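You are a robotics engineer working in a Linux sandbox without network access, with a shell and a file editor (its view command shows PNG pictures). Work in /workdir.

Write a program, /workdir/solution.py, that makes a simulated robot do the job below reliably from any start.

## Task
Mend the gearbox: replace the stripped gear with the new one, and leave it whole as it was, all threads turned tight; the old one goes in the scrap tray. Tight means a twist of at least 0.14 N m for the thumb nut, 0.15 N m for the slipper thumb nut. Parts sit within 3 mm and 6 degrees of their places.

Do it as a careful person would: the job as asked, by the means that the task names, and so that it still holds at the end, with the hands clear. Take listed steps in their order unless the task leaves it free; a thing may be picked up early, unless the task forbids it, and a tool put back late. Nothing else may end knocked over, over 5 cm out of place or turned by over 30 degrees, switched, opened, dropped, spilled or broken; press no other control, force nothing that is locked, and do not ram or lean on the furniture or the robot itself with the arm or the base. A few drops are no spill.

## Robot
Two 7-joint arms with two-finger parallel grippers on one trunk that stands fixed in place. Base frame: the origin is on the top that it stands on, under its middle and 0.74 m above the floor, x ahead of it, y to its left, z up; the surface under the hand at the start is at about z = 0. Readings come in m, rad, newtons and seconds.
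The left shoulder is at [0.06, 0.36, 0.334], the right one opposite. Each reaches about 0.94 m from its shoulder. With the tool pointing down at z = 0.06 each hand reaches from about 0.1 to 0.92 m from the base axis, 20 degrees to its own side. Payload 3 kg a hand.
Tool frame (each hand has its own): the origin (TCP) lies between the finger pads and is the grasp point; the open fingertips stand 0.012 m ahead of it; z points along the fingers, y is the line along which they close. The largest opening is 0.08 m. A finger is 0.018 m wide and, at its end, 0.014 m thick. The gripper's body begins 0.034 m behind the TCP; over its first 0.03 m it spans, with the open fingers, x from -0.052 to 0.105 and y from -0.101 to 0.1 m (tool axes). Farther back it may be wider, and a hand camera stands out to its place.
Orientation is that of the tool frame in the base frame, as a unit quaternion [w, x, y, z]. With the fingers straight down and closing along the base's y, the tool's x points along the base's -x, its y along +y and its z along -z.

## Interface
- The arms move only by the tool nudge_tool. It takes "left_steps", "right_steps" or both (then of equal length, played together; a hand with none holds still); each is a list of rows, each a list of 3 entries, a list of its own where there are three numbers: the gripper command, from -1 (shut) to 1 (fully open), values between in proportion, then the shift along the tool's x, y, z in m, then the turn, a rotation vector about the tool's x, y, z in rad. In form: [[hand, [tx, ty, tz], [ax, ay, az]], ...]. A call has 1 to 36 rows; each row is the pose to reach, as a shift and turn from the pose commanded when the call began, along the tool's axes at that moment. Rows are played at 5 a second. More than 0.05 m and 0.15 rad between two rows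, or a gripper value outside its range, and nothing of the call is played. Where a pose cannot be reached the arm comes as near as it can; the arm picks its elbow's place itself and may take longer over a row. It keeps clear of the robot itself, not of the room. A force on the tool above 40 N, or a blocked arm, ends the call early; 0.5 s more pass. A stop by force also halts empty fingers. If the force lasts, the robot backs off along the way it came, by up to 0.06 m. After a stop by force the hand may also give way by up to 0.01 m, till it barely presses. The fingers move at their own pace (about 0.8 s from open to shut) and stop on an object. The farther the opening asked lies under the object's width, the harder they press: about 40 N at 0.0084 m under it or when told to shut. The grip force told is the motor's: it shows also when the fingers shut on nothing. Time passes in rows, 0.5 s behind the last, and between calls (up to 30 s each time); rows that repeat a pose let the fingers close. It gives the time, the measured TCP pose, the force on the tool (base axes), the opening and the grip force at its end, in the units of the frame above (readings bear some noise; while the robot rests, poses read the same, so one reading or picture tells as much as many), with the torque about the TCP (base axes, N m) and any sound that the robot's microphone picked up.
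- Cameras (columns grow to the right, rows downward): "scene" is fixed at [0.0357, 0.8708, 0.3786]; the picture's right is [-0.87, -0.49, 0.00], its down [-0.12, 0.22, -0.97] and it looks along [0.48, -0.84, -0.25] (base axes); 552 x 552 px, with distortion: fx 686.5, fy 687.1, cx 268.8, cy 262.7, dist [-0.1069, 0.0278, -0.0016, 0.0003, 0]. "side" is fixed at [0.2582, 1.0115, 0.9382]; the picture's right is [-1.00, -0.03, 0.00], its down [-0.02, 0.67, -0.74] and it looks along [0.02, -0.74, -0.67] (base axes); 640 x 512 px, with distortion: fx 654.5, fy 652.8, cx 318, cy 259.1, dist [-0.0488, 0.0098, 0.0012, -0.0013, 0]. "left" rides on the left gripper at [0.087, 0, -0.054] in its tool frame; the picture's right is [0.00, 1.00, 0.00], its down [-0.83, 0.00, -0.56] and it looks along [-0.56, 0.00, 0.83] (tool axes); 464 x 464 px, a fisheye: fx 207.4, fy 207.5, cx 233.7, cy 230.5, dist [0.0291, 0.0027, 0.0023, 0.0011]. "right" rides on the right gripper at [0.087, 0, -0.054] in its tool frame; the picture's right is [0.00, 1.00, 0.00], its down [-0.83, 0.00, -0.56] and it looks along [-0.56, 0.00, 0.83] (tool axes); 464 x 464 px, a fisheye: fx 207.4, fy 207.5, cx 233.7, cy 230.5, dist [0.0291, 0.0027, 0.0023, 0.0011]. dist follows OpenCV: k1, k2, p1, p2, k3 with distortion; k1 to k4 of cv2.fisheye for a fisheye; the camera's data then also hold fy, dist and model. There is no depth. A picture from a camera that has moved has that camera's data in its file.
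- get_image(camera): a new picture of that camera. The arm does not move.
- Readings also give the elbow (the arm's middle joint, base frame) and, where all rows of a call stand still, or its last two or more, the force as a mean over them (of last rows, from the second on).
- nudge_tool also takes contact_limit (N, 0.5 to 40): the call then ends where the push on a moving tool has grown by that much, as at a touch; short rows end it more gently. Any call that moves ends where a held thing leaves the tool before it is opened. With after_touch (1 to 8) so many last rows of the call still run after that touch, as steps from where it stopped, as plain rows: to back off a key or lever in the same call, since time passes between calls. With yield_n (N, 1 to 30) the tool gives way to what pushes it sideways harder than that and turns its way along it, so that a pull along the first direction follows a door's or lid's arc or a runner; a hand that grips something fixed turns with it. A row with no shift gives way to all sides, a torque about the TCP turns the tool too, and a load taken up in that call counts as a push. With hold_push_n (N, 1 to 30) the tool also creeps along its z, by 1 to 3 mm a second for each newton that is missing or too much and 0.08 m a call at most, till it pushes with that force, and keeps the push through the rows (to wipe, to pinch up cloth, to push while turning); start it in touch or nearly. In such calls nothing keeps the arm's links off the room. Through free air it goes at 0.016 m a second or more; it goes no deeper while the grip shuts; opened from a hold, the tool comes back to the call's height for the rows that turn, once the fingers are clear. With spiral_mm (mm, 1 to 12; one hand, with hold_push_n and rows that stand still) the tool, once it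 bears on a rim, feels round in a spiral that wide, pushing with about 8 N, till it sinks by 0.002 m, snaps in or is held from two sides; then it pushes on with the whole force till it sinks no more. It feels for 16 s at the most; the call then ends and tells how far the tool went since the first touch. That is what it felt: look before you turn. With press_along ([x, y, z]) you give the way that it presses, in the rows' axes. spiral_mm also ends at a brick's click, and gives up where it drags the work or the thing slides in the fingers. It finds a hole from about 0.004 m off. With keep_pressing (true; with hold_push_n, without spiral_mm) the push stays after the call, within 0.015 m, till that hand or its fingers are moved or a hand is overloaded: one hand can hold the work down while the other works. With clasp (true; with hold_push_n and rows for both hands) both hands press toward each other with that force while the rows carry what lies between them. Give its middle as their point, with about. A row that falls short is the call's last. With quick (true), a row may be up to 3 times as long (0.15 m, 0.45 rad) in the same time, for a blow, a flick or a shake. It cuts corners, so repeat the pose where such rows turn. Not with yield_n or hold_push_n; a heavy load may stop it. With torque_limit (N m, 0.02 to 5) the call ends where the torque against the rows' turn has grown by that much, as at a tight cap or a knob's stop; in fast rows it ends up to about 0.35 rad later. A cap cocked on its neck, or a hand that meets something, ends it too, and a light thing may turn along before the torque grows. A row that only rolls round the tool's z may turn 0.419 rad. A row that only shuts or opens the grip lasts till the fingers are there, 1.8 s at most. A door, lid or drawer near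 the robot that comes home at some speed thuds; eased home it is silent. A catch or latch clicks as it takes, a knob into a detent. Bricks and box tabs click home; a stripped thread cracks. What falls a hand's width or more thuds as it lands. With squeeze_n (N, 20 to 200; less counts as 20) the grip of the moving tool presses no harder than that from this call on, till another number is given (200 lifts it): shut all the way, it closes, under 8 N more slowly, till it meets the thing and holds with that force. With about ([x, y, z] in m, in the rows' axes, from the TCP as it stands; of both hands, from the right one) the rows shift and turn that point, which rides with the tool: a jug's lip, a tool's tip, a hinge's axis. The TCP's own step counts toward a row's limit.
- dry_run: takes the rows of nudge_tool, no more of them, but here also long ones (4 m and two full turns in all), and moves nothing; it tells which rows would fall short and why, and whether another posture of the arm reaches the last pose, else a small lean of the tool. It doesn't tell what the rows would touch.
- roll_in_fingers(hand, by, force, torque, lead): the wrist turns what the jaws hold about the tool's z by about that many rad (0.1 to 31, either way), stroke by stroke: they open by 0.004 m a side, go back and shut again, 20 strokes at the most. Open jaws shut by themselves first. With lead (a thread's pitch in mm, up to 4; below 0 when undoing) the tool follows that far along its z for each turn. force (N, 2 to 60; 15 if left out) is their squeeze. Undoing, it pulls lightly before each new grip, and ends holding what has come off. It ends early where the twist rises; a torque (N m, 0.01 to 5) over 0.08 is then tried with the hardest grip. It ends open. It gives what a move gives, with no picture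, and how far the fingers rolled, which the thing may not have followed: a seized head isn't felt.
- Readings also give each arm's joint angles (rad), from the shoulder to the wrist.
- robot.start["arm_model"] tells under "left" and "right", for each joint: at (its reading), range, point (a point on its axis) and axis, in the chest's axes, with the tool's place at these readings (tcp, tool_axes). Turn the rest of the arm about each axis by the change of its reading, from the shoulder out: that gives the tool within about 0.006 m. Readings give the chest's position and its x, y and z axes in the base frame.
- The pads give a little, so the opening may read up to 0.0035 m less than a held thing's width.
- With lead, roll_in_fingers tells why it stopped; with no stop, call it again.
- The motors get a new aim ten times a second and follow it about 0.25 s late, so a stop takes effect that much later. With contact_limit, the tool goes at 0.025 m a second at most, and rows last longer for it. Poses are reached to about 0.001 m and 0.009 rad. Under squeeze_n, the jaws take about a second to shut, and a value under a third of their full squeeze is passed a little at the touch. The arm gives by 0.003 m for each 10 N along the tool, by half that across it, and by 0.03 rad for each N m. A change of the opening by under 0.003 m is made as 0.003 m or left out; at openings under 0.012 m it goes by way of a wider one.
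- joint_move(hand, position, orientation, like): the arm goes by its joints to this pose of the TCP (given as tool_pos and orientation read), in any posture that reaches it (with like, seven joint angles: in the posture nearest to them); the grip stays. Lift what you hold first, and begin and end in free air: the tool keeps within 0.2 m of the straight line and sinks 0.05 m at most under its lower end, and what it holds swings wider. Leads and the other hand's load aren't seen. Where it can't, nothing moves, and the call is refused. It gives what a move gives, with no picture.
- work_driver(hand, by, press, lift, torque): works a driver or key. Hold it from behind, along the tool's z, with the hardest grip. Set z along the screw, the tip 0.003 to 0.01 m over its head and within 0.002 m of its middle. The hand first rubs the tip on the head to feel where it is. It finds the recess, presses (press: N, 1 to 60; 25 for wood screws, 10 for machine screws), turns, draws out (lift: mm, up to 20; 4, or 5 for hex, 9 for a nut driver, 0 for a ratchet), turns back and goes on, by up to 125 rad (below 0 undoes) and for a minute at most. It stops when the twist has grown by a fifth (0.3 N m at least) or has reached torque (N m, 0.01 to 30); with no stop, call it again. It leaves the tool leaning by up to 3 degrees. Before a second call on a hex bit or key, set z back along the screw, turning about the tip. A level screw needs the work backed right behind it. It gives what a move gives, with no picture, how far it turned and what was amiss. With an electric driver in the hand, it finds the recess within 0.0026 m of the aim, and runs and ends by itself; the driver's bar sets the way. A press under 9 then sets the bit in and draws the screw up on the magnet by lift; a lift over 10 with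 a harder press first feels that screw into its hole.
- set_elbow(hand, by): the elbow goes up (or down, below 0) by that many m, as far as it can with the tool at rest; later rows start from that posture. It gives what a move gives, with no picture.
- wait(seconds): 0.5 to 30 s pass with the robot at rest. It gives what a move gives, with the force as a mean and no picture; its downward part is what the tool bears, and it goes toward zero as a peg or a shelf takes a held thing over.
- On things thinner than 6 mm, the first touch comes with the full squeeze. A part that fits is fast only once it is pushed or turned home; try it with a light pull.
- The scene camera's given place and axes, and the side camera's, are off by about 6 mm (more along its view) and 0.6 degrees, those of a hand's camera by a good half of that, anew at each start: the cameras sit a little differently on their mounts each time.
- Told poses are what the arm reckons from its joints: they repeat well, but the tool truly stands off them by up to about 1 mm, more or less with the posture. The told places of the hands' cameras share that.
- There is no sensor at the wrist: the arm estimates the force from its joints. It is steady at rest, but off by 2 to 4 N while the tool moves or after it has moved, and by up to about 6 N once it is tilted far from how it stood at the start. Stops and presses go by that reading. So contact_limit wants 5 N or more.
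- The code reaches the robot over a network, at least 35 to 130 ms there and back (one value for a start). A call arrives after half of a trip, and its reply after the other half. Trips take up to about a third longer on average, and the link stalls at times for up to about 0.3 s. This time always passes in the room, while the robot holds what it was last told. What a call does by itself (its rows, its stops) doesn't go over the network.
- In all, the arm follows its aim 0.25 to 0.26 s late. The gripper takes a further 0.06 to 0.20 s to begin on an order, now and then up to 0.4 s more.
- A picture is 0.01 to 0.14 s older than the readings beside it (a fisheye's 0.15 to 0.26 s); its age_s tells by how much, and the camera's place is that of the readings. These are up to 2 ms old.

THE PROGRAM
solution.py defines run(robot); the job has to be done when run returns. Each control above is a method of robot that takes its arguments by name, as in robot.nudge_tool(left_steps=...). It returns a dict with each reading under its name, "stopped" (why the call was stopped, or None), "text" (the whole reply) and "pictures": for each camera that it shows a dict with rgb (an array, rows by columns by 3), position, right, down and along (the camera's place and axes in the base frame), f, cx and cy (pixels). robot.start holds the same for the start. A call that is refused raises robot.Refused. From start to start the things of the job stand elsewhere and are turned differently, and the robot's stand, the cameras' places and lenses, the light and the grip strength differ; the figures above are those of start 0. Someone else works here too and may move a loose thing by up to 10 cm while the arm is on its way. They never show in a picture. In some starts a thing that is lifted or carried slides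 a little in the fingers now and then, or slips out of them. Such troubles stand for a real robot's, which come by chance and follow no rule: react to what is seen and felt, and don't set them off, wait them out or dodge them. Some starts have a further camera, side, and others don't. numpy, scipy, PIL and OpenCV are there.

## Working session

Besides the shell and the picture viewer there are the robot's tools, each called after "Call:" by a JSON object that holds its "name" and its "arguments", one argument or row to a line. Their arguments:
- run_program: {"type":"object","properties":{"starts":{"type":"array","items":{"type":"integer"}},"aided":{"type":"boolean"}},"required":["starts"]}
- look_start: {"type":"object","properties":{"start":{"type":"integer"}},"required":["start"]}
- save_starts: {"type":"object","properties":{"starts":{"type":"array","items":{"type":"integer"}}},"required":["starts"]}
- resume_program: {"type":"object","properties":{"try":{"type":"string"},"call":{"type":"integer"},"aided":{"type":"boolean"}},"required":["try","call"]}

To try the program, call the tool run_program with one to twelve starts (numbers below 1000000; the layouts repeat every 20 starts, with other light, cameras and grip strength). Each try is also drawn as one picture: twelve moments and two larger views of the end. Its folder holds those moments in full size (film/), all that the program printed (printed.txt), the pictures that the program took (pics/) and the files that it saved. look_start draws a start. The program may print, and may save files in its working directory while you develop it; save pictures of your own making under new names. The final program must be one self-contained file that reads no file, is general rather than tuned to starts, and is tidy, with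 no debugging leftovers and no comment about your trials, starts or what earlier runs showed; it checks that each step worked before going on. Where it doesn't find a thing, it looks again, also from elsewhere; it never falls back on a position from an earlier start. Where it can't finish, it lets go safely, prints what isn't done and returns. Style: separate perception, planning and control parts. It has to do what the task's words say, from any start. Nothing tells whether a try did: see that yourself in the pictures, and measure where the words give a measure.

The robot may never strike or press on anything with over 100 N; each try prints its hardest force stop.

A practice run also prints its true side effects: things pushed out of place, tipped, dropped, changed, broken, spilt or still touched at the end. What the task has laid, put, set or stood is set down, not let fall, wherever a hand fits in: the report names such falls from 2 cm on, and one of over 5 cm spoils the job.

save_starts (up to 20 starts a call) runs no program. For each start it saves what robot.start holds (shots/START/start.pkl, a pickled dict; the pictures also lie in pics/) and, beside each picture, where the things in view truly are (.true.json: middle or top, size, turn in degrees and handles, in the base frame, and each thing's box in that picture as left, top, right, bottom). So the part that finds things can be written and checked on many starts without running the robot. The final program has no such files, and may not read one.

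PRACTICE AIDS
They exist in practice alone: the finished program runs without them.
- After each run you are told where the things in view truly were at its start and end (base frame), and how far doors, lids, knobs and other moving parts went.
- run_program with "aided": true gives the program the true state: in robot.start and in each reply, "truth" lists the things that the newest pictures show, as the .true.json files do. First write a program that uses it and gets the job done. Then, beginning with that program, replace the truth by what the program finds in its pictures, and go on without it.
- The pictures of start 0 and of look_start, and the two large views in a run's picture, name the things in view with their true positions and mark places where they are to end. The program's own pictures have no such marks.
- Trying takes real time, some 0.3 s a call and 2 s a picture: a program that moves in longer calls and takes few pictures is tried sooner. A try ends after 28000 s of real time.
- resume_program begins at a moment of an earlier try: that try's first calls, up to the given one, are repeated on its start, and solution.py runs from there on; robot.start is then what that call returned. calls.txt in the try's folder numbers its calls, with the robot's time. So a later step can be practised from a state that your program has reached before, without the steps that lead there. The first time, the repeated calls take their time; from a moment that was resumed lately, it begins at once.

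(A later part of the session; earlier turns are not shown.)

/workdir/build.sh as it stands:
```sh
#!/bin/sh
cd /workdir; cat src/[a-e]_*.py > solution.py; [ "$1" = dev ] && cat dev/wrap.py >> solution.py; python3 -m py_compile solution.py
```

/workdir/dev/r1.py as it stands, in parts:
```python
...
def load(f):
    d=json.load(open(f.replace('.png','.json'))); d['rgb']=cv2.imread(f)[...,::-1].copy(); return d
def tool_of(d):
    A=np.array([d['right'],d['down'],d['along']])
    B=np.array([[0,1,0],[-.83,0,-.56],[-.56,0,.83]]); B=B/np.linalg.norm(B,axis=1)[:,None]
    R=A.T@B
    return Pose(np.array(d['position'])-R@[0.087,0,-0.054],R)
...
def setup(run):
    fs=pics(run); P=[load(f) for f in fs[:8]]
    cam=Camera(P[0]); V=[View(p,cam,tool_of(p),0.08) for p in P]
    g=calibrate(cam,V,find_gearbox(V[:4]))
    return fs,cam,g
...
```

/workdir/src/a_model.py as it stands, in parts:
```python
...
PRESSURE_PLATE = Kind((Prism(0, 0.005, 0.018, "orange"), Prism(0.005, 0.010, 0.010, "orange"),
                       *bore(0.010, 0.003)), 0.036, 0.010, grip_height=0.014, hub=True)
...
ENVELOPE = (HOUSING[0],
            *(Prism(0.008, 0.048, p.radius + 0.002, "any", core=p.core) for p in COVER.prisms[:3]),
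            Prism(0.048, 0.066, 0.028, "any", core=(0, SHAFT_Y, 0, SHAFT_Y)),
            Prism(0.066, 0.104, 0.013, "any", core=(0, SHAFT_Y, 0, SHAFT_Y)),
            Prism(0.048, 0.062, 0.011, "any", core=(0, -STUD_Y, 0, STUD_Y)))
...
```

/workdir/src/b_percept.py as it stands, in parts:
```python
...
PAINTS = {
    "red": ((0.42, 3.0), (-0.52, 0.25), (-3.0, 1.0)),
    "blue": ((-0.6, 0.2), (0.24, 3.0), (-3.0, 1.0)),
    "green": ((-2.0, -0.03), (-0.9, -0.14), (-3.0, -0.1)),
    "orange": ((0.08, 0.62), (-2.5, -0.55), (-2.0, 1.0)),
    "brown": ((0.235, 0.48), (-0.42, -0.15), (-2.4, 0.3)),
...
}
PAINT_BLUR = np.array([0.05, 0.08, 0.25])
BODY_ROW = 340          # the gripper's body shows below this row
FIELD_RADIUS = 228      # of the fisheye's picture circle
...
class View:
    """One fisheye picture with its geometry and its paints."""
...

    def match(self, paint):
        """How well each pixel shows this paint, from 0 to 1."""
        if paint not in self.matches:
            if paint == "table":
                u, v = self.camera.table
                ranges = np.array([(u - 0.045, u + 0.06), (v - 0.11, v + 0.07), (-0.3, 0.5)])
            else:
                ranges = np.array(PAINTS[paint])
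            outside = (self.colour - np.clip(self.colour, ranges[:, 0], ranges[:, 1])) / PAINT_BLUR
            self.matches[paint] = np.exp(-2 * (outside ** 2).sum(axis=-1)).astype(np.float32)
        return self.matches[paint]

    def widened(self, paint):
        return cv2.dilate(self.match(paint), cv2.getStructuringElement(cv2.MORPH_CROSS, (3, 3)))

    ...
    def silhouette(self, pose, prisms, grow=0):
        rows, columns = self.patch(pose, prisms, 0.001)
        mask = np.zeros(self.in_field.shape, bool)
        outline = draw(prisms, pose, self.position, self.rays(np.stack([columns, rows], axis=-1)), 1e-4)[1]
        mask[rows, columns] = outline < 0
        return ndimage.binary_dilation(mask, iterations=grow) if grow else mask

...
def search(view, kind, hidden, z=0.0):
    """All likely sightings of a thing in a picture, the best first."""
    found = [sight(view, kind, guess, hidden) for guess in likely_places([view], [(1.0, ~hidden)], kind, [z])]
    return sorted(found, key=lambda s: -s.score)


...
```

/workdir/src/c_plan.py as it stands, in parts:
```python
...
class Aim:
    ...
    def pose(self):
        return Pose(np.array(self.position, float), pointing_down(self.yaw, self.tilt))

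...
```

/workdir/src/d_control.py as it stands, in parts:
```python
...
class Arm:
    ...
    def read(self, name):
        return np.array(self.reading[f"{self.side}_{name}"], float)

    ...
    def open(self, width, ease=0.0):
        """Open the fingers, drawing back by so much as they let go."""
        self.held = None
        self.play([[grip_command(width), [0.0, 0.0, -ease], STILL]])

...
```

```bash
cd /workdir && python3 - <<'E'
p='src/b_percept.py'; s=open(p).read()
s=s.replace('''PAINT_BLUR = np.array([0.05, 0.08, 0.25])
''','''GLARE = {"orange": ((-0.14, 0.10), (-2.5, -0.30), (0.10, 1.0))}     # a paint where it saturates the camera
PAINT_BLUR = np.array([0.05, 0.08, 0.25])
''')
old=s[s.index('    def match(self, paint):'):s.index('    def widened(self, paint):')]
new='''    def match(self, paint):
        """How well each pixel shows this paint, from 0 to 1."""
        if paint not in self.matches:
            u, v = self.camera.table
            table = ((u - 0.045, u + 0.06), (v - 0.11, v + 0.07), (-0.3, 0.5))
            plain = self._within(table if paint == "table" else PAINTS[paint])
            self.matches[paint] = np.maximum(plain, self._within(GLARE[paint])) if paint in GLARE else plain
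        return self.matches[paint]

    def _within(self, ranges):
        outside = (self.colour - np.clip(self.colour, *np.transpose(ranges))) / PAINT_BLUR
        return np.exp(-2 * (outside ** 2).sum(axis=-1)).astype(np.float32)

'''
s=s.replace(old,new); open(p,'w').write(s)
E
./build.sh && python3 dev/lint.py; python3 dev/r1.py | grep -v '^\[\['
cat > dev/r4.py <<'E'
import sys
sys.path.insert(0,'/workdir/dev')
from r1 import *
from multiprocessing import Pool
def one(run):
    fs,cam,g=setup(run); out=[]; places=[]
    for i,f in enumerate(fs):
        p=load(f); t=tool_of(p)
        v=View(p,cam,t,0.06); hidden=v.blind|v.silhouette(g,ENVELOPE,grow=1)
        for s in search(v,PRESSURE_PLATE,hidden):
            if s.likeness>0.4 and s.apart>0.6 and s.on_table>0.3 and s.seen>0.7:
                key=next((k for k,q in enumerate(places) if np.linalg.norm(q-s.pose.position)<0.006),None)
                if key is None: places.append(s.pose.position); key=len(places)-1
                out.append((key,i,s.likeness,s.apart))
    txt=''
    for k,q in enumerate(places):
        o=[x for x in out if x[0]==k]
        txt+=f'\n   {np.round(q[:2]*1e3)} n={len(o)} pics {o[0][1]}..{o[-1][1]} L {min(x[2] for x in o):.2f}..{max(x[2] for x in o):.2f} A {min(x[3] for x in o):.2f}'
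    return run,txt
if __name__=='__main__':
    with Pool(2) as P:
        for run,out in P.imap(one,sys.argv[1:]): print(run,out,flush=True)
E
OMP_NUM_THREADS=1 python3 dev/r4.py $(cd runs; ls -d 035_*)
```

```text
unused def run 1743
long lines >120: 0 max 120
30 [319.2 341.2   0. ] L0.76 A1.00 T1.00 S1.00
31 [319.6 340.1   0. ] L0.94 A1.00 T1.00 S1.00
32 [319.4 340.9   0. ] L0.95 A1.00 T1.00 S1.00
35 [318.9 341.2   0. ] L0.73 A1.00 T1.00 S1.00
35 [ 87.4 482.4   0. ] L0.00 A1.00 T0.00 S0.00
40 [319.2 341.1   0. ] L0.70 A1.00 T1.00 S1.00
sight 30 [319.2 341.2   0. ] L0.76 A1.00 T1.00 S1.00
sight 32 [319.4 340.9   0. ] L0.95 A1.00 T1.00 S1.00
sight 35 [318.9 341.2   0. ] L0.73 A1.00 T1.00 S1.00
sight 40 [319.2 341.1   0. ] L0.70 A1.00 T1.00 S1.00
035_start200 
   [220.  71.] n=17 pics 11..30 L 0.74..0.95 A 1.00
035_start201 
   [268.  50.] n=25 pics 11..39 L 0.41..0.96 A 1.00
035_start202 
   [299. -19.] n=15 pics 11..30 L 0.87..0.96 A 1.00
   [299. -25.] n=2 pics 12..26 L 0.85..0.85 A 1.00
035_start203 
   [ 267. -121.] n=1 pics 7..7 L 0.40..0.40 A 1.00
   [168. 431.] n=1 pics 14..14 L 0.50..0.50 A 0.84
   [160. 412.] n=1 pics 14..14 L 0.41..0.41 A 0.81
   [319. 341.] n=17 pics 18..44 L 0.70..0.96 A 1.00
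   [201. 140.] n=5 pics 46..50 L 0.94..0.97 A 1.00
035_start204 
   [199. -14.] n=15 pics 18..36 L 0.79..0.96 A 1.00
   [199.  -8.] n=1 pics 24..24 L 0.93..0.93 A 1.00
035_start205 
   [300. -40.] n=13 pics 11..30 L 0.58..0.95 A 1.00
   [174. 423.] n=1 pics 25..25 L 0.41..0.41 A 0.77
035_start206 
   [320. 339.] n=10 pics 11..30 L 0.88..0.97 A 1.00
035_start207 
   [328. 381.] n=10 pics 13..35 L 0.90..0.96 A 1.00
035_start208 
   [360. -29.] n=9 pics 12..30 L 0.90..0.96 A 1.00
035_start209 
   [320. 380.] n=6 pics 16..37 L 0.87..0.96 A 1.00
035_start210 
   [291.  62.] n=13 pics 11..30 L 0.93..0.97 A 1.00
035_start211 
   [301.   0.] n=32 pics 12..49 L 0.89..0.96 A 1.00
```

```bash
cd /workdir && mkdir -p keep/src_036 && cp src/* keep/src_036/ && cp solution.py keep/solution_036.py && diff keep/solution_035.py solution.py
```

```text
273a274
> GLARE = {"orange": ((-0.14, 0.10), (-2.5, -0.30), (0.10, 1.0))}     # a paint where it saturates the camera
356,362c357,360
<             if paint == "table":
<                 u, v = self.camera.table
<                 ranges = np.array([(u - 0.045, u + 0.06), (v - 0.11, v + 0.07), (-0.3, 0.5)])
<             else:
<                 ranges = np.array(PAINTS[paint])
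<             outside = (self.colour - np.clip(self.colour, ranges[:, 0], ranges[:, 1])) / PAINT_BLUR
<             self.matches[paint] = np.exp(-2 * (outside ** 2).sum(axis=-1)).astype(np.float32)
---
>             u, v = self.camera.table
>             table = ((u - 0.045, u + 0.06), (v - 0.11, v + 0.07), (-0.3, 0.5))
>             plain = self._within(table if paint == "table" else PAINTS[paint])
>             self.matches[paint] = np.maximum(plain, self._within(GLARE[paint])) if paint in GLARE else plain
363a362,365
> 
>     def _within(self, ranges):
>         outside = (self.colour - np.clip(self.colour, *np.transpose(ranges))) / PAINT_BLUR
>         return np.exp(-2 * (outside ** 2).sum(axis=-1)).astype(np.float32)
```

Call:
{"name": "run_program", "arguments": {
  "starts": [212,213,214,215,216,217,218,219,223,226,227,229]
}}

```text
start 212: the program ran to its end; ended at 895 s after 481 calls; force stops 0; side effects: none; picture: runs/036_start212/film.png
truly, at the start (base frame, m): differential gear middle [0.31, 0.194, 0.034], turned -90.0 degrees; new gear middle [0.234, 0.068, 0.009], turned 153.0 degrees; gear cover middle [0.31, 0.165, 0.037], turned -90.0 degrees; slipper spur gear middle [0.31, 0.131, 0.062], turned -90.0 degrees; pressure plate middle [0.31, 0.131, 0.071], turned -90.0 degrees; slipper spring middle [0.31, 0.131, 0.083], turned -90.0 degrees; thumb nut middle [0.31, 0.24, 0.055], turned -90.0 degrees; thumb nut middle [0.31, 0.09, 0.055], turned -90.0 degrees; slipper thumb nut middle [0.31, 0.131, 0.097], turned -90.0 degrees; scrap tray top [0.431, 0.205, 0.004], turned 103.0 degrees; gearbox leaflet middle [0.604, 0.115, 0.133], turned -93.0 degrees; orange t-shirt middle [0.601, 0.59, 0.039], its own corners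 (two of the hem, then the upper outer ends) [[0.682, 0.585, 0.006], [0.606, 0.567, 0.005], [0.585, 0.688, 0.005], [0.662, 0.517, 0.007]], the middle of its top edge [0.511, 0.643, 0.005], 17% lying open; laundry tub middle [0.61, 0.6, 0.045], turned -90.0 degrees; scrap tray middle [0.431, 0.205, 0.011], turned 103.0 degrees
truly, at the end (base frame, m): differential gear middle [0.31, 0.194, 0.034], turned -90.0 degrees; new gear middle [0.31, 0.154, 0.031], turned 63.0 degrees; gear cover middle [0.31, 0.165, 0.037], turned -90.0 degrees; slipper spur gear middle [0.31, 0.131, 0.062], turned -95.0 degrees; pressure plate middle [0.31, 0.131, 0.071], turned -90.0 degrees; slipper spring middle [0.31, 0.129, 0.083], turned -90.0 degrees; thumb nut middle [0.31, 0.24, 0.055], turned 137.0 degrees; thumb nut middle [0.31, 0.09, 0.055], turned -111.0 degrees; slipper thumb nut middle [0.31, 0.131, 0.097], turned 106.0 degrees; stripped gear middle [0.431, 0.203, 0.013], turned 33.0 degrees; scrap tray top [0.431, 0.205, 0.004], turned 103.0 degrees; scrap tray middle [0.431, 0.205, 0.011], turned 103.0 degrees; gearbox leaflet middle [0.604, 0.115, 0.133], turned -93.0 degrees
The gearbox is mended and the stripped gear is in the scrap tray.

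start 213: the program ran to its end; ended at 1114 s after 598 calls; force stops 0; side effects: none; picture: runs/036_start213/film.png
truly, at the start (base frame, m): differential gear middle [0.31, 0.194, 0.034], turned -90.0 degrees; new gear middle [0.241, -0.114, 0.009], turned 14.0 degrees; gear cover middle [0.31, 0.165, 0.037], turned -90.0 degrees; inner slipper plate middle [0.31, 0.131, 0.053], turned -90.0 degrees; slipper spur gear middle [0.31, 0.131, 0.062], turned -90.0 degrees; pressure plate middle [0.31, 0.131, 0.071], turned -90.0 degrees; slipper spring middle [0.31, 0.131, 0.083], turned -90.0 degrees; thumb nut middle [0.31, 0.24, 0.055], turned -90.0 degrees; thumb nut middle [0.31, 0.09, 0.055], turned -90.0 degrees; slipper thumb nut middle [0.31, 0.131, 0.097], turned -90.0 degrees; scrap tray top [0.452, -0.047, 0.004], turned -88.0 degrees; gearbox leaflet middle [0.614, 0.152, 0.133], turned -89.0 degrees; orange t-shirt middle [0.601, 0.59, 0.039], its own corners (two of the hem, then the upper outer ends) [[0.682, 0.585, 0.006], [0.606, 0.567, 0.005], [0.585, 0.688, 0.005], [0.662, 0.517, 0.007]], the middle of its top edge [0.511, 0.643, 0.005], 17% lying open; laundry tub middle [0.61, 0.6, 0.045], turned -90.0 degrees; scrap tray middle [0.452, -0.047, 0.011], turned -88.0 degrees
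truly, at the end (base frame, m): differential gear middle [0.31, 0.194, 0.034], turned -90.0 degrees; new gear middle [0.31, 0.154, 0.031], turned -1.0 degrees; gear cover middle [0.31, 0.165, 0.037], turned -90.0 degrees; inner slipper plate middle [0.31, 0.131, 0.053], turned 133.0 degrees; slipper spur gear middle [0.31, 0.131, 0.062], turned -93.0 degrees; pressure plate middle [0.31, 0.131, 0.071], turned -90.0 degrees; slipper spring middle [0.31, 0.129, 0.083], turned -91.0 degrees; thumb nut middle [0.31, 0.24, 0.055], turned 130.0 degrees; thumb nut middle [0.31, 0.09, 0.055], turned -61.0 degrees; slipper thumb nut middle [0.31, 0.131, 0.097], turned 130.0 degrees; stripped gear middle [0.457, -0.05, 0.013], turned -19.0 degrees; scrap tray top [0.457, -0.047, 0.004], turned -88.0 degrees; scrap tray middle [0.457, -0.047, 0.011], turned -88.0 degrees; red lead middle [0.425, -0.194, 0.003]; black lead middle [0.335, -0.194, 0.003]; gearbox leaflet middle [0.614, 0.152, 0.133], turned -89.0 degrees
The gearbox is mended and the stripped gear is in the scrap tray.

start 214: the program ran to its end; ended at 1068 s after 558 calls; force stops 0; side effects: none; picture: runs/036_start214/film.png
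truly, at the start (base frame, m): differential gear middle [0.31, 0.194, 0.034], turned -90.0 degrees; new gear middle [0.192, -0.068, 0.009], turned -123.0 degrees; gear cover middle [0.31, 0.165, 0.037], turned -90.0 degrees; inner slipper plate middle [0.31, 0.131, 0.053], turned -90.0 degrees; slipper spur gear middle [0.31, 0.131, 0.062], turned -90.0 degrees; pressure plate middle [0.31, 0.131, 0.071], turned -90.0 degrees; slipper spring middle [0.31, 0.131, 0.083], turned -90.0 degrees; thumb nut middle [0.31, 0.24, 0.055], turned -90.0 degrees; thumb nut middle [0.31, 0.09, 0.055], turned -90.0 degrees; slipper thumb nut middle [0.31, 0.131, 0.097], turned -90.0 degrees; scrap tray top [0.417, -0.06, 0.004], turned -51.0 degrees; gearbox leaflet middle [0.601, 0.106, 0.133], turned -90.0 degrees; scrap tray middle [0.417, -0.06, 0.011], turned -51.0 degrees; red lead middle [0.425, -0.194, 0.003]; red plug middle [0.447, -0.27, 0.006], turned -179.0 degrees; orange t-shirt middle [0.601, 0.59, 0.039], its own corners (two of the hem, then the upper outer ends) [[0.682, 0.585, 0.006], [0.606, 0.567, 0.005], [0.585, 0.688, 0.005], [0.662, 0.517, 0.007]], the middle of its top edge [0.511, 0.643, 0.005], 17% lying open
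truly, at the end (base frame, m): differential gear middle [0.31, 0.194, 0.034], turned -90.0 degrees; new gear middle [0.31, 0.154, 0.031], turned -77.0 degrees; gear cover middle [0.31, 0.165, 0.037], turned -90.0 degrees; inner slipper plate middle [0.31, 0.131, 0.053], turned -121.0 degrees; slipper spur gear middle [0.31, 0.131, 0.062], turned -90.0 degrees; pressure plate middle [0.31, 0.131, 0.071], turned -75.0 degrees; slipper spring middle [0.31, 0.129, 0.083], turned -105.0 degrees; thumb nut middle [0.31, 0.24, 0.055], turned 177.0 degrees; thumb nut middle [0.31, 0.09, 0.055], turned 89.0 degrees; slipper thumb nut middle [0.31, 0.131, 0.097], turned 108.0 degrees; stripped gear middle [0.418, -0.06, 0.013], turned -141.0 degrees; scrap tray top [0.417, -0.06, 0.004], turned -51.0 degrees; scrap tray middle [0.417, -0.06, 0.011], turned -51.0 degrees; red lead middle [0.425, -0.194, 0.003]; black lead middle [0.335, -0.194, 0.003]; gearbox leaflet middle [0.601, 0.106, 0.133], turned -90.0 degrees
The gearbox is mended and the stripped gear is in the scrap tray.

start 215: the program ran to its end; ended at 921 s after 500 calls; force stops 0; side effects: none; picture: runs/036_start215/film.png
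truly, at the start (base frame, m): differential gear middle [0.31, 0.244, 0.034], turned -90.0 degrees; new gear middle [0.171, -0.006, 0.009], turned -45.0 degrees; gear cover middle [0.31, 0.215, 0.037], turned -90.0 degrees; slipper spur gear middle [0.31, 0.181, 0.062], turned -90.0 degrees; pressure plate middle [0.31, 0.181, 0.071], turned -90.0 degrees; slipper spring middle [0.31, 0.181, 0.083], turned -90.0 degrees; thumb nut middle [0.31, 0.29, 0.055], turned -90.0 degrees; thumb nut middle [0.31, 0.14, 0.055], turned -90.0 degrees; slipper thumb nut middle [0.31, 0.181, 0.097], turned -90.0 degrees; scrap tray top [0.286, -0.009, 0.004], turned 157.0 degrees; gearbox leaflet middle [0.532, 0.205, 0.133], turned -74.0 degrees; orange t-shirt middle [0.601, 0.64, 0.039], its own corners (two of the hem, then the upper outer ends) [[0.682, 0.635, 0.006], [0.606, 0.617, 0.005], [0.585, 0.738, 0.005], [0.662, 0.567, 0.007]], the middle of its top edge [0.511, 0.693, 0.005], 17% lying open; red lead middle [0.425, -0.144, 0.003]; laundry tub middle [0.61, 0.65, 0.045], turned -90.0 degrees; scrap tray middle [0.286, -0.009, 0.011], turned 157.0 degrees; red plug middle [0.447, -0.22, 0.006], turned -179.0 degrees
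truly, at the end (base frame, m): differential gear middle [0.31, 0.244, 0.034], turned -90.0 degrees; new gear middle [0.31, 0.204, 0.031], turned -119.0 degrees; gear cover middle [0.31, 0.215, 0.037], turned -90.0 degrees; slipper spur gear middle [0.31, 0.181, 0.062], turned -120.0 degrees; pressure plate middle [0.31, 0.181, 0.071], turned -90.0 degrees; slipper spring middle [0.31, 0.179, 0.083], turned -88.0 degrees; thumb nut middle [0.31, 0.29, 0.055], turned -6.0 degrees; thumb nut middle [0.31, 0.14, 0.055], turned -101.0 degrees; slipper thumb nut middle [0.31, 0.181, 0.097], turned 106.0 degrees; stripped gear middle [0.285, -0.01, 0.013], turned -93.0 degrees; scrap tray top [0.286, -0.009, 0.004], turned 157.0 degrees; scrap tray middle [0.286, -0.009, 0.011], turned 157.0 degrees; white lead middle [0.245, -0.144, 0.003]; black lead middle [0.335, -0.144, 0.003]; red lead middle [0.425, -0.144, 0.003]; white plug middle [0.267, -0.218, 0.006], turned -148.0 degrees
The gearbox is mended and the stripped gear is in the scrap tray.

start 216: the program ran to its end; ended at 947 s after 496 calls; force stops 0; side effects: none; picture: runs/036_start216/film.png
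truly, at the start (base frame, m): differential gear middle [0.31, 0.194, 0.034], turned -90.0 degrees; new gear middle [0.29, -0.144, 0.009], turned 9.0 degrees; gear cover middle [0.31, 0.165, 0.037], turned -90.0 degrees; slipper spur gear middle [0.31, 0.131, 0.062], turned -90.0 degrees; pressure plate middle [0.31, 0.131, 0.071], turned -90.0 degrees; slipper spring middle [0.31, 0.131, 0.083], turned -90.0 degrees; thumb nut middle [0.31, 0.24, 0.055], turned -90.0 degrees; thumb nut middle [0.31, 0.09, 0.055], turned -90.0 degrees; slipper thumb nut middle [0.31, 0.131, 0.097], turned -90.0 degrees; scrap tray top [0.303, -0.029, 0.004], turned 64.0 degrees; gearbox leaflet middle [0.539, 0.097, 0.133], turned -91.0 degrees; orange t-shirt middle [0.601, 0.59, 0.039], its own corners (two of the hem, then the upper outer ends) [[0.682, 0.585, 0.006], [0.606, 0.567, 0.005], [0.585, 0.688, 0.005], [0.662, 0.517, 0.007]], the middle of its top edge [0.511, 0.643, 0.005], 17% lying open; laundry tub middle [0.61, 0.6, 0.045], turned -90.0 degrees; red lead middle [0.425, -0.194, 0.003]; red plug middle [0.447, -0.27, 0.006], turned -179.0 degrees; red plug middle [0.403, -0.27, 0.006], turned -179.0 degrees
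truly, at the end (base frame, m): differential gear middle [0.31, 0.194, 0.034], turned -90.0 degrees; new gear middle [0.31, 0.154, 0.031], turned -78.0 degrees; gear cover middle [0.31, 0.165, 0.037], turned -90.0 degrees; slipper spur gear middle [0.31, 0.131, 0.062], turned -88.0 degrees; pressure plate middle [0.31, 0.131, 0.071], turned -88.0 degrees; slipper spring middle [0.311, 0.13, 0.083], turned -34.0 degrees; thumb nut middle [0.31, 0.24, 0.055], turned 27.0 degrees; thumb nut middle [0.31, 0.09, 0.055], turned -68.0 degrees; slipper thumb nut middle [0.31, 0.131, 0.097], turned 76.0 degrees; stripped gear middle [0.303, -0.029, 0.013], turned -45.0 degrees; scrap tray top [0.303, -0.029, 0.004], turned 64.0 degrees; scrap tray middle [0.303, -0.029, 0.011], turned 64.0 degrees; black lead middle [0.335, -0.194, 0.003]; white lead middle [0.245, -0.194, 0.003]; gearbox leaflet middle [0.539, 0.097, 0.133], turned -91.0 degrees; red lead middle [0.425, -0.194, 0.003]
The gearbox is mended and the stripped gear is in the scrap tray.

start 217: the program ran to its end; ended at 969 s after 533 calls; force stops 0; side effects: none; picture: runs/036_start217/film.png
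truly, at the start (base frame, m): differential gear middle [0.31, 0.244, 0.034], turned -90.0 degrees; new gear middle [0.344, 0.017, 0.009], turned 169.0 degrees; gear cover middle [0.31, 0.215, 0.037], turned -90.0 degrees; inner slipper plate middle [0.31, 0.181, 0.053], turned -90.0 degrees; slipper spur gear middle [0.31, 0.181, 0.062], turned -90.0 degrees; pressure plate middle [0.31, 0.181, 0.071], turned -90.0 degrees; slipper spring middle [0.31, 0.181, 0.083], turned -90.0 degrees; thumb nut middle [0.31, 0.29, 0.055], turned -90.0 degrees; thumb nut middle [0.31, 0.14, 0.055], turned -90.0 degrees; slipper thumb nut middle [0.31, 0.181, 0.097], turned -90.0 degrees; scrap tray top [0.18, 0.008, 0.004], turned 12.0 degrees; gearbox leaflet middle [0.524, 0.179, 0.133], turned -78.0 degrees; red lead middle [0.425, -0.144, 0.003]; red plug middle [0.447, -0.22, 0.006], turned -179.0 degrees; orange t-shirt middle [0.601, 0.64, 0.039], its own corners (two of the hem, then the upper outer ends) [[0.682, 0.635, 0.006], [0.606, 0.617, 0.005], [0.585, 0.738, 0.005], [0.662, 0.567, 0.007]], the middle of its top edge [0.511, 0.693, 0.005], 17% lying open; black lead middle [0.335, -0.144, 0.003]
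truly, at the end (base frame, m): differential gear middle [0.31, 0.244, 0.034], turned -90.0 degrees; new gear middle [0.31, 0.204, 0.031], turned -146.0 degrees; gear cover middle [0.31, 0.215, 0.037], turned -90.0 degrees; inner slipper plate middle [0.31, 0.181, 0.053], turned 135.0 degrees; slipper spur gear middle [0.31, 0.181, 0.062], turned -90.0 degrees; pressure plate middle [0.31, 0.181, 0.071], turned -89.0 degrees; slipper spring middle [0.31, 0.18, 0.083], turned -82.0 degrees; thumb nut middle [0.31, 0.29, 0.055], turned 27.0 degrees; thumb nut middle [0.31, 0.14, 0.055], turned -153.0 degrees; slipper thumb nut middle [0.31, 0.181, 0.097], turned 138.0 degrees; stripped gear middle [0.179, 0.009, 0.013], turned -58.0 degrees; scrap tray top [0.18, 0.008, 0.004], turned 12.0 degrees; scrap tray middle [0.18, 0.008, 0.011], turned 12.0 degrees; white lead middle [0.245, -0.144, 0.003]; black lead middle [0.335, -0.144, 0.003]; white plug middle [0.223, -0.218, 0.006], turned -137.0 degrees
The gearbox is mended and the stripped gear is in the scrap tray.

start 218: the program ran to its end; ended at 1001 s after 501 calls; force stops 0; side effects: none; picture: runs/036_start218/film.png
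truly, at the start (base frame, m): differential gear middle [0.31, 0.194, 0.034], turned -90.0 degrees; new gear middle [0.262, -0.001, 0.009], turned -75.0 degrees; gear cover middle [0.31, 0.165, 0.037], turned -90.0 degrees; inner slipper plate middle [0.31, 0.131, 0.053], turned -90.0 degrees; slipper spur gear middle [0.31, 0.131, 0.062], turned -90.0 degrees; pressure plate middle [0.31, 0.131, 0.071], turned -90.0 degrees; slipper spring middle [0.31, 0.131, 0.083], turned -90.0 degrees; thumb nut middle [0.31, 0.24, 0.055], turned -90.0 degrees; thumb nut middle [0.31, 0.09, 0.055], turned -90.0 degrees; slipper thumb nut middle [0.31, 0.131, 0.097], turned -90.0 degrees; scrap tray top [0.437, 0.024, 0.004], turned -69.0 degrees; scrap tray middle [0.437, 0.024, 0.011], turned -69.0 degrees; gearbox leaflet middle [0.615, 0.211, 0.133], turned -89.0 degrees; orange t-shirt middle [0.601, 0.59, 0.039], its own corners (two of the hem, then the upper outer ends) [[0.681, 0.586, 0.006], [0.606, 0.567, 0.005], [0.584, 0.689, 0.005], [0.662, 0.517, 0.007]], the middle of its top edge [0.511, 0.643, 0.005], 17% lying open; red lead middle [0.425, -0.194, 0.003]; laundry tub middle [0.61, 0.6, 0.045], turned -90.0 degrees
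truly, at the end (base frame, m): differential gear middle [0.31, 0.194, 0.034], turned -90.0 degrees; new gear middle [0.31, 0.154, 0.031], turned -30.0 degrees; gear cover middle [0.31, 0.165, 0.037], turned -90.0 degrees; inner slipper plate middle [0.31, 0.131, 0.053], turned 118.0 degrees; slipper spur gear middle [0.31, 0.131, 0.062], turned -92.0 degrees; pressure plate middle [0.31, 0.131, 0.071], turned -92.0 degrees; slipper spring middle [0.309, 0.132, 0.083], turned -105.0 degrees; thumb nut middle [0.31, 0.24, 0.055], turned 107.0 degrees; thumb nut middle [0.31, 0.09, 0.055], turned -74.0 degrees; slipper thumb nut middle [0.31, 0.131, 0.097], turned 109.0 degrees; stripped gear middle [0.437, 0.024, 0.013], turned -139.0 degrees; scrap tray top [0.437, 0.024, 0.004], turned -69.0 degrees; scrap tray middle [0.437, 0.024, 0.011], turned -69.0 degrees; gearbox leaflet middle [0.615, 0.211, 0.133], turned -89.0 degrees; red lead middle [0.425, -0.194, 0.003]; black lead middle [0.335, -0.194, 0.003]
The gearbox is mended and the stripped gear is in the scrap tray.

start 219: the program ran to its end; ended at 962 s after 513 calls; force stops 0; side effects: none; picture: runs/036_start219/film.png
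truly, at the start (base frame, m): differential gear middle [0.31, 0.194, 0.034], turned -90.0 degrees; new gear middle [0.33, -0.01, 0.009], turned 12.0 degrees; gear cover middle [0.31, 0.165, 0.037], turned -90.0 degrees; slipper spur gear middle [0.31, 0.131, 0.062], turned -90.0 degrees; pressure plate middle [0.31, 0.131, 0.071], turned -90.0 degrees; slipper spring middle [0.31, 0.131, 0.083], turned -90.0 degrees; thumb nut middle [0.31, 0.24, 0.055], turned -90.0 degrees; thumb nut middle [0.31, 0.09, 0.055], turned -90.0 degrees; slipper thumb nut middle [0.31, 0.131, 0.097], turned -90.0 degrees; scrap tray top [0.145, 0.087, 0.004], turned -139.0 degrees; gearbox leaflet middle [0.567, 0.087, 0.133], turned -81.0 degrees; orange t-shirt middle [0.601, 0.59, 0.039], its own corners (two of the hem, then the upper outer ends) [[0.681, 0.586, 0.006], [0.606, 0.567, 0.005], [0.584, 0.689, 0.005], [0.662, 0.517, 0.007]], the middle of its top edge [0.511, 0.643, 0.005], 17% lying open; laundry tub middle [0.61, 0.6, 0.045], turned -90.0 degrees; red lead middle [0.425, -0.194, 0.003]; red plug middle [0.447, -0.27, 0.006], turned -179.0 degrees
truly, at the end (base frame, m): differential gear middle [0.31, 0.194, 0.034], turned -90.0 degrees; new gear middle [0.31, 0.154, 0.031], turned -17.0 degrees; gear cover middle [0.31, 0.165, 0.037], turned -90.0 degrees; slipper spur gear middle [0.31, 0.131, 0.062], turned -90.0 degrees; pressure plate middle [0.31, 0.131, 0.071], turned -75.0 degrees; slipper spring middle [0.31, 0.13, 0.083], turned -121.0 degrees; thumb nut middle [0.31, 0.24, 0.055], turned 135.0 degrees; thumb nut middle [0.31, 0.09, 0.055], turned -103.0 degrees; slipper thumb nut middle [0.31, 0.131, 0.097], turned 79.0 degrees; stripped gear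 middle [0.144, 0.086, 0.013], turned -69.0 degrees; scrap tray top [0.145, 0.087, 0.004], turned -139.0 degrees; scrap tray middle [0.145, 0.087, 0.011], turned -139.0 degrees; white lead middle [0.245, -0.194, 0.003]; black lead middle [0.335, -0.194, 0.003]; white plug middle [0.223, -0.268, 0.006], turned -137.0 degrees; white plug middle [0.267, -0.268, 0.006], turned -148.0 degrees
The gearbox is mended and the stripped gear is in the scrap tray.

start 223: the program ran to its end; ended at 904 s after 481 calls; force stops 0; side effects: none; picture: runs/036_start223/film.png
truly, at the start (base frame, m): differential gear middle [0.31, 0.194, 0.034], turned -90.0 degrees; new gear middle [0.248, 0.193, 0.009], turned -81.0 degrees; gear cover middle [0.31, 0.165, 0.037], turned -90.0 degrees; slipper spur gear middle [0.31, 0.131, 0.062], turned -90.0 degrees; pressure plate middle [0.31, 0.131, 0.071], turned -90.0 degrees; slipper spring middle [0.31, 0.131, 0.083], turned -90.0 degrees; thumb nut middle [0.31, 0.24, 0.055], turned -90.0 degrees; thumb nut middle [0.31, 0.09, 0.055], turned -90.0 degrees; slipper thumb nut middle [0.31, 0.131, 0.097], turned -90.0 degrees; scrap tray top [0.373, -0.002, 0.004], turned 39.0 degrees; gearbox leaflet middle [0.586, 0.159, 0.133], turned -90.0 degrees; scrap tray middle [0.373, -0.002, 0.011], turned 39.0 degrees; orange t-shirt middle [0.601, 0.59, 0.039], its own corners (two of the hem, then the upper outer ends) [[0.681, 0.586, 0.006], [0.606, 0.567, 0.005], [0.584, 0.689, 0.005], [0.662, 0.517, 0.007]], the middle of its top edge [0.511, 0.643, 0.005], 17% lying open; laundry tub middle [0.61, 0.6, 0.045], turned -90.0 degrees; red lead middle [0.425, -0.194, 0.003]
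truly, at the end (base frame, m): differential gear middle [0.31, 0.194, 0.034], turned -90.0 degrees; new gear middle [0.31, 0.154, 0.031], turned -170.0 degrees; gear cover middle [0.31, 0.165, 0.037], turned -90.0 degrees; slipper spur gear middle [0.31, 0.131, 0.062], turned -97.0 degrees; pressure plate middle [0.31, 0.131, 0.071], turned -90.0 degrees; slipper spring middle [0.31, 0.13, 0.083], turned -90.0 degrees; thumb nut middle [0.31, 0.24, 0.055], turned 152.0 degrees; thumb nut middle [0.31, 0.09, 0.055], turned -96.0 degrees; slipper thumb nut middle [0.31, 0.131, 0.097], turned 101.0 degrees; stripped gear middle [0.373, -0.001, 0.013], turned -70.0 degrees; scrap tray top [0.373, -0.002, 0.004], turned 39.0 degrees; scrap tray middle [0.373, -0.002, 0.011], turned 39.0 degrees; black lead middle [0.335, -0.194, 0.003]; red lead middle [0.425, -0.194, 0.003]; gearbox leaflet middle [0.586, 0.159, 0.133], turned -90.0 degrees; white lead middle [0.245, -0.194, 0.003]
The gearbox is mended and the stripped gear is in the scrap tray.

start 226: the program ran to its end; ended at 913 s after 488 calls; force stops 0; side effects: none; picture: runs/036_start226/film.png
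truly, at the start (base frame, m): differential gear middle [0.31, 0.194, 0.034], turned -90.0 degrees; new gear middle [0.193, -0.02, 0.009], turned 63.0 degrees; gear cover middle [0.31, 0.165, 0.037], turned -90.0 degrees; slipper spur gear middle [0.31, 0.131, 0.062], turned -90.0 degrees; pressure plate middle [0.31, 0.131, 0.071], turned -90.0 degrees; slipper spring middle [0.31, 0.131, 0.083], turned -90.0 degrees; thumb nut middle [0.31, 0.24, 0.055], turned -90.0 degrees; thumb nut middle [0.31, 0.09, 0.055], turned -90.0 degrees; slipper thumb nut middle [0.31, 0.131, 0.097], turned -90.0 degrees; scrap tray top [0.313, -0.042, 0.004], turned 115.0 degrees; gearbox leaflet middle [0.581, 0.098, 0.133], turned -94.0 degrees; red lead middle [0.425, -0.194, 0.003]; red plug middle [0.447, -0.27, 0.006], turned -179.0 degrees; red plug middle [0.403, -0.27, 0.006], turned -179.0 degrees; scrap tray middle [0.313, -0.042, 0.011], turned 115.0 degrees; black lead middle [0.335, -0.194, 0.003]
truly, at the end (base frame, m): differential gear middle [0.31, 0.194, 0.034], turned -90.0 degrees; new gear middle [0.31, 0.154, 0.031], turned 155.0 degrees; gear cover middle [0.31, 0.165, 0.037], turned -90.0 degrees; slipper spur gear middle [0.31, 0.131, 0.062], turned -90.0 degrees; pressure plate middle [0.31, 0.131, 0.071], turned -90.0 degrees; slipper spring middle [0.309, 0.129, 0.083], turned -105.0 degrees; thumb nut middle [0.31, 0.24, 0.055], turned 0.0 degrees; thumb nut middle [0.31, 0.09, 0.055], turned -62.0 degrees; slipper thumb nut middle [0.31, 0.131, 0.097], turned 113.0 degrees; stripped gear middle [0.313, -0.042, 0.013], turned -135.0 degrees; scrap tray top [0.313, -0.042, 0.004], turned 115.0 degrees; scrap tray middle [0.313, -0.042, 0.011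], turned 115.0 degrees; black lead middle [0.335, -0.194, 0.003]; white lead middle [0.245, -0.194, 0.003]; red lead middle [0.425, -0.194, 0.003]; black plug middle [0.313, -0.27, 0.006], turned -179.0 degrees
The gearbox is mended and the stripped gear is in the scrap tray.

start 227: the program ran to its end; ended at 933 s after 481 calls; force stops 0; side effects: none; picture: runs/036_start227/film.png
truly, at the start (base frame, m): differential gear middle [0.31, 0.244, 0.034], turned -90.0 degrees; new gear middle [0.291, -0.124, 0.009], turned -76.0 degrees; gear cover middle [0.31, 0.215, 0.037], turned -90.0 degrees; inner slipper plate middle [0.31, 0.181, 0.053], turned -90.0 degrees; slipper spur gear middle [0.31, 0.181, 0.062], turned -90.0 degrees; pressure plate middle [0.31, 0.181, 0.071], turned -90.0 degrees; slipper spring middle [0.31, 0.181, 0.083], turned -90.0 degrees; thumb nut middle [0.31, 0.29, 0.055], turned -90.0 degrees; thumb nut middle [0.31, 0.14, 0.055], turned -90.0 degrees; slipper thumb nut middle [0.31, 0.181, 0.097], turned -90.0 degrees; scrap tray top [0.301, 0.0, 0.004], turned -25.0 degrees; orange t-shirt middle [0.601, 0.64, 0.039], its own corners (two of the hem, then the upper outer ends) [[0.681, 0.636, 0.006], [0.606, 0.617, 0.005], [0.584, 0.739, 0.005], [0.662, 0.567, 0.007]], the middle of its top edge [0.511, 0.693, 0.005], 17% lying open; laundry tub middle [0.61, 0.65, 0.045], turned -90.0 degrees; gearbox leaflet middle [0.609, 0.267, 0.133], turned -91.0 degrees; scrap tray middle [0.301, 0.0, 0.011], turned -25.0 degrees; red lead middle [0.425, -0.144, 0.003]
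truly, at the end (base frame, m): differential gear middle [0.31, 0.244, 0.034], turned -90.0 degrees; new gear middle [0.31, 0.204, 0.031], turned 14.0 degrees; gear cover middle [0.31, 0.215, 0.037], turned -90.0 degrees; inner slipper plate middle [0.31, 0.182, 0.053], turned -89.0 degrees; slipper spur gear middle [0.31, 0.181, 0.062], turned -90.0 degrees; pressure plate middle [0.31, 0.181, 0.071], turned -91.0 degrees; slipper spring middle [0.31, 0.179, 0.083], turned -88.0 degrees; thumb nut middle [0.31, 0.29, 0.055], turned -21.0 degrees; thumb nut middle [0.31, 0.14, 0.055], turned -72.0 degrees; slipper thumb nut middle [0.31, 0.181, 0.097], turned 118.0 degrees; stripped gear middle [0.3, 0.001, 0.013], turned -95.0 degrees; scrap tray top [0.301, 0.0, 0.004], turned -25.0 degrees; scrap tray middle [0.301, 0.0, 0.011], turned -25.0 degrees; black lead middle [0.335, -0.144, 0.003]; white lead middle [0.245, -0.144, 0.003]; red lead middle [0.425, -0.144, 0.003]
The gearbox is mended and the stripped gear is in the scrap tray.

start 229: the program ran to its end; ended at 483 s after 275 calls; force stops 0; side effects: none; picture: runs/036_start229/film.png
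truly, at the start (base frame, m): differential gear middle [0.26, 0.194, 0.034], turned -90.0 degrees; new gear middle [0.204, 0.003, 0.009], turned 83.0 degrees; gear cover middle [0.26, 0.165, 0.037], turned -90.0 degrees; slipper spur gear middle [0.26, 0.131, 0.062], turned -90.0 degrees; pressure plate middle [0.26, 0.131, 0.071], turned -90.0 degrees; slipper spring middle [0.26, 0.131, 0.083], turned -90.0 degrees; thumb nut middle [0.26, 0.24, 0.055], turned -90.0 degrees; thumb nut middle [0.26, 0.09, 0.055], turned -90.0 degrees; slipper thumb nut middle [0.26, 0.131, 0.097], turned -90.0 degrees; scrap tray top [0.096, 0.164, 0.004], turned 64.0 degrees; gearbox leaflet middle [0.516, 0.19, 0.133], turned -86.0 degrees; orange t-shirt middle [0.551, 0.59, 0.039], its own corners (two of the hem, then the upper outer ends) [[0.631, 0.586, 0.006], [0.556, 0.567, 0.005], [0.534, 0.689, 0.005], [0.612, 0.517, 0.007]], the middle of its top edge [0.461, 0.643, 0.005], 17% lying open; laundry tub middle [0.56, 0.6, 0.045], turned -90.0 degrees
truly, at the end (base frame, m): differential gear middle [0.26, 0.194, 0.034], turned -90.0 degrees; new gear middle [0.204, 0.003, 0.009], turned 83.0 degrees; gear cover middle [0.319, -0.001, 0.011], turned 60.0 degrees; inner slipper plate middle [0.23, -0.059, 0.005], turned -90.0 degrees; slipper spur gear middle [0.36, -0.079, 0.004], turned -91.0 degrees; pressure plate middle [0.319, 0.37, 0.005], turned -150.0 degrees; slipper spring middle [0.16, 0.09, 0.007], turned 180.0 degrees; thumb nut middle [0.44, -0.119, 0.007], turned 170.0 degrees; thumb nut middle [0.16, 0.05, 0.007], turned -154.0 degrees; slipper thumb nut middle [0.289, 0.32, 0.007], turned -8.0 degrees; stripped gear middle [0.097, 0.164, 0.013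], turned -45.0 degrees; scrap tray top [0.096, 0.164, 0.004], turned 64.0 degrees; scrap tray middle [0.096, 0.164, 0.011], turned 64.0 degrees; white lead middle [0.195, -0.194, 0.003]; gearbox leaflet middle [0.516, 0.19, 0.133], turned -86.0 degrees; black lead middle [0.285, -0.194, 0.003]
Stopped: the stripped gear could not be set upright.
Not done: put the stripped gear in the scrap tray; fit the new gear; fit the gear cover; fit the thumb nut by the slipper; fit the thumb nut by the differential; fit the inner slipper plate; fit the spur gear; fit the pressure plate; fit the slipper spring; fit the slipper thumb nut; check the result.
```

```bash
cd /workdir && sed -n 215,275p runs/036_start229/calls.txt | tr '\n' ';'; cat > dev/sheet.py <<'E'
import glob,cv2,numpy as np,sys
run,lo,hi=sys.argv[1],int(sys.argv[2]),int(sys.argv[3])
fs=[f for f in sorted(glob.glob(f'runs/{run}/pics/*_right.png')) if '000_' not in f]
ims=[]
for i,f in list(enumerate(fs))[lo:hi]:
    im=cv2.resize(cv2.imread(f),(400,400))
    cv2.putText(im,f'{i} {f.split("/")[-1][:3]}',(5,20),0,0.6,(0,255,255),2); ims.append(im)
while len(ims)%4: ims.append(np.zeros_like(ims[0]))
cv2.imwrite('/tmp/sheets/s.png',np.vstack([np.hstack(ims[i:i+4]) for i in range(0,len(ims),4)])); print(len(fs))
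E
python3 dev/sheet.py 036_start229 15 27
```

```text
215 428.4 s nudge_tool;216 430.4 s nudge_tool;217 432.5 s nudge_tool;218 434.0 s nudge_tool;219 434.3 s dry_run;220 434.4 s dry_run;221 434.6 s dry_run;222 434.8 s dry_run;223 437.1 s nudge_tool;224 437.2 s get_image;225 439.7 s nudge_tool;226 441.9 s nudge_tool;227 443.2 s nudge_tool;228 444.4 s nudge_tool;229 445.3 s nudge_tool;230 446.1 s nudge_tool;231 446.9 s nudge_tool;232 447.7 s nudge_tool;233 448.6 s nudge_tool;234 449.4 s nudge_tool;235 450.2 s nudge_tool;236 451.1 s nudge_tool;237 451.9 s nudge_tool;238 452.7 s nudge_tool;239 453.5 s nudge_tool;240 454.4 s nudge_tool;241 455.3 s nudge_tool;242 456.1 s nudge_tool;243 456.9 s nudge_tool;244 457.7 s nudge_tool;245 458.6 s nudge_tool;246 459.4 s nudge_tool;247 460.2 s nudge_tool;248 461.0 s nudge_tool;249 461.9 s nudge_tool;250 462.7 s nudge_tool;251 463.5 s nudge_tool;252 464.3 s nudge_tool;253 465.1 s nudge_tool;254 466.0 s nudge_tool;255 466.8 s nudge_tool;256 467.6 s nudge_tool;257 468.4 s nudge_tool;258 469.3 s nudge_tool;259 470.1 s nudge_tool;260 470.9 s nudge_tool;261 471.8 s nudge_tool;262 472.6 s nudge_tool;263 473.4 s nudge_tool;264 474.2 s nudge_tool;265 475.0 s nudge_tool;266 475.9 s nudge_tool;267 476.7 s nudge_tool;268 477.5 s nudge_tool;269 478.3 s nudge_tool;270 479.1 s nudge_tool;271 480.0 s nudge_tool;272 480.8 s nudge_tool;273 481.8 s nudge_tool;274 482.6 s nudge_tool;275 483.4 s nudge_tool;17
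```

View /workdir/runs/036_start229/film.png

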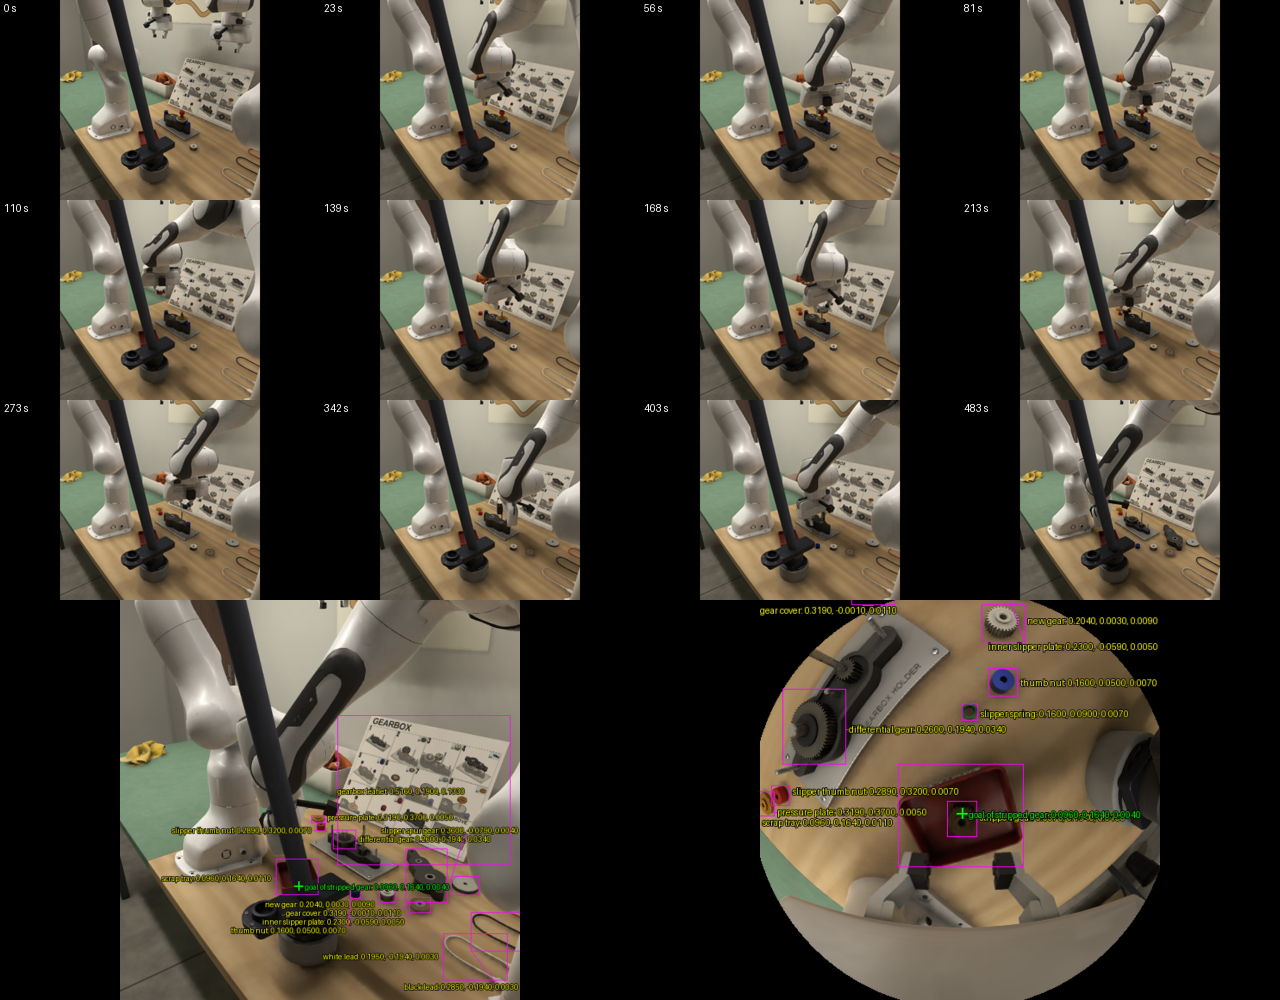

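```bash
cd /workdir && cat build.sh dev/probe.sh; sed -n 1,60p dev/p4.py; grep -l "" runs/*_start*9/log.txt
```

```text
#!/bin/sh
cd /workdir; cat src/[a-e]_*.py > solution.py; [ "$1" = dev ] && cat dev/wrap.py >> solution.py; python3 -m py_compile solution.py
#!/bin/sh
# usage: probe.sh file.py  -> solution.py = dev build + probe (which redefines run)
cd /workdir; ./build.sh dev; cat "$1" >> solution.py; python3 -m py_compile solution.py

# fault injection: flips by hand-over and deliberate drops
_rng=None; _PLAN={}
_glide=Arm.glide
def _g(self,goal,**k):
    J=_ST['job']; p=_PLAN.get('now')
    if p and self.held and self.side=='right' and self.height>0.125 and goal.position[2]>0.125:
        post=J.seat_of(p[0]).position[:2]; a,b=self.aim.position[:2],goal.position[:2]
        if np.linalg.norm(a-b)>0.03:
            S=[s for s in between(self.aim,goal,60) if abs(np.linalg.norm(s.position[:2]-post)-p[1])<0.006]
            if S:
                _PLAN['now']=None; held=self.held; _glide(self,S[0]); self.open(0.08); self.shut(20); self.held=held; _log('INJECT drop',p[0].name,_mm(S[0].position)); self.check_hold()
    return _glide(self,goal,**k)
Arm.glide=_g
def _flip(J,part):
    k=part.kind; J.take_off(part) if part.home else J.pick_up(part)
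    P=held_pose(k,J.arm.aim); P=P.turned(np.pi*P.rotation[:,1],k.waist); _log('INJECT flip',part.name)
    J.turn_over(part,P.seen_from(J.arm.pose)); J.recover(part,0)
_tr=Job.transfer
def _t(J,part,deliver):
    key=(part.name,'off' if part.home else 'on')
    if key in _PLAN['flips']: _flip(J,part)
    _PLAN['now']=(part,_rng.uniform(0.008,0.06)) if key in _PLAN['drops'] else None
    try: return _tr(J,part,deliver)
    finally: _PLAN['now']=None
Job.transfer=_t
_sv=Job.survey
def _s(J):
    _sv(J)
    if _PLAN['first']: _flip(J,J.new)
Job.survey=_s
_run2=run
def run(robot):
    global _rng
    _rng=np.random.default_rng(int(abs(robot.start['left_tool_pos'][0])*1e4)+SEED)
    names=[p.name for p in gearbox_parts()]; keys=[(n,'off') for n in names+['stripped gear']]+[(n,'on') for n in names+['new gear']]
    _PLAN['drops']=[keys[i] for i in _rng.permutation(len(keys))[:NDROP]]
    _PLAN['flips']=[(['pressure plate','inner slipper plate','gear cover'][_rng.integers(3)],'off')] if FLIPS else []; _PLAN['first']=FLIPS>1
    _log('PLAN',_PLAN); _run2(robot)
SEED,NDROP,FLIPS=3,2,1
runs/017_start9/log.txt
runs/019_start9/log.txt
runs/024_start9/log.txt
runs/025_start109/log.txt
runs/028_start109/log.txt
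runs/032_start119/log.txt
```

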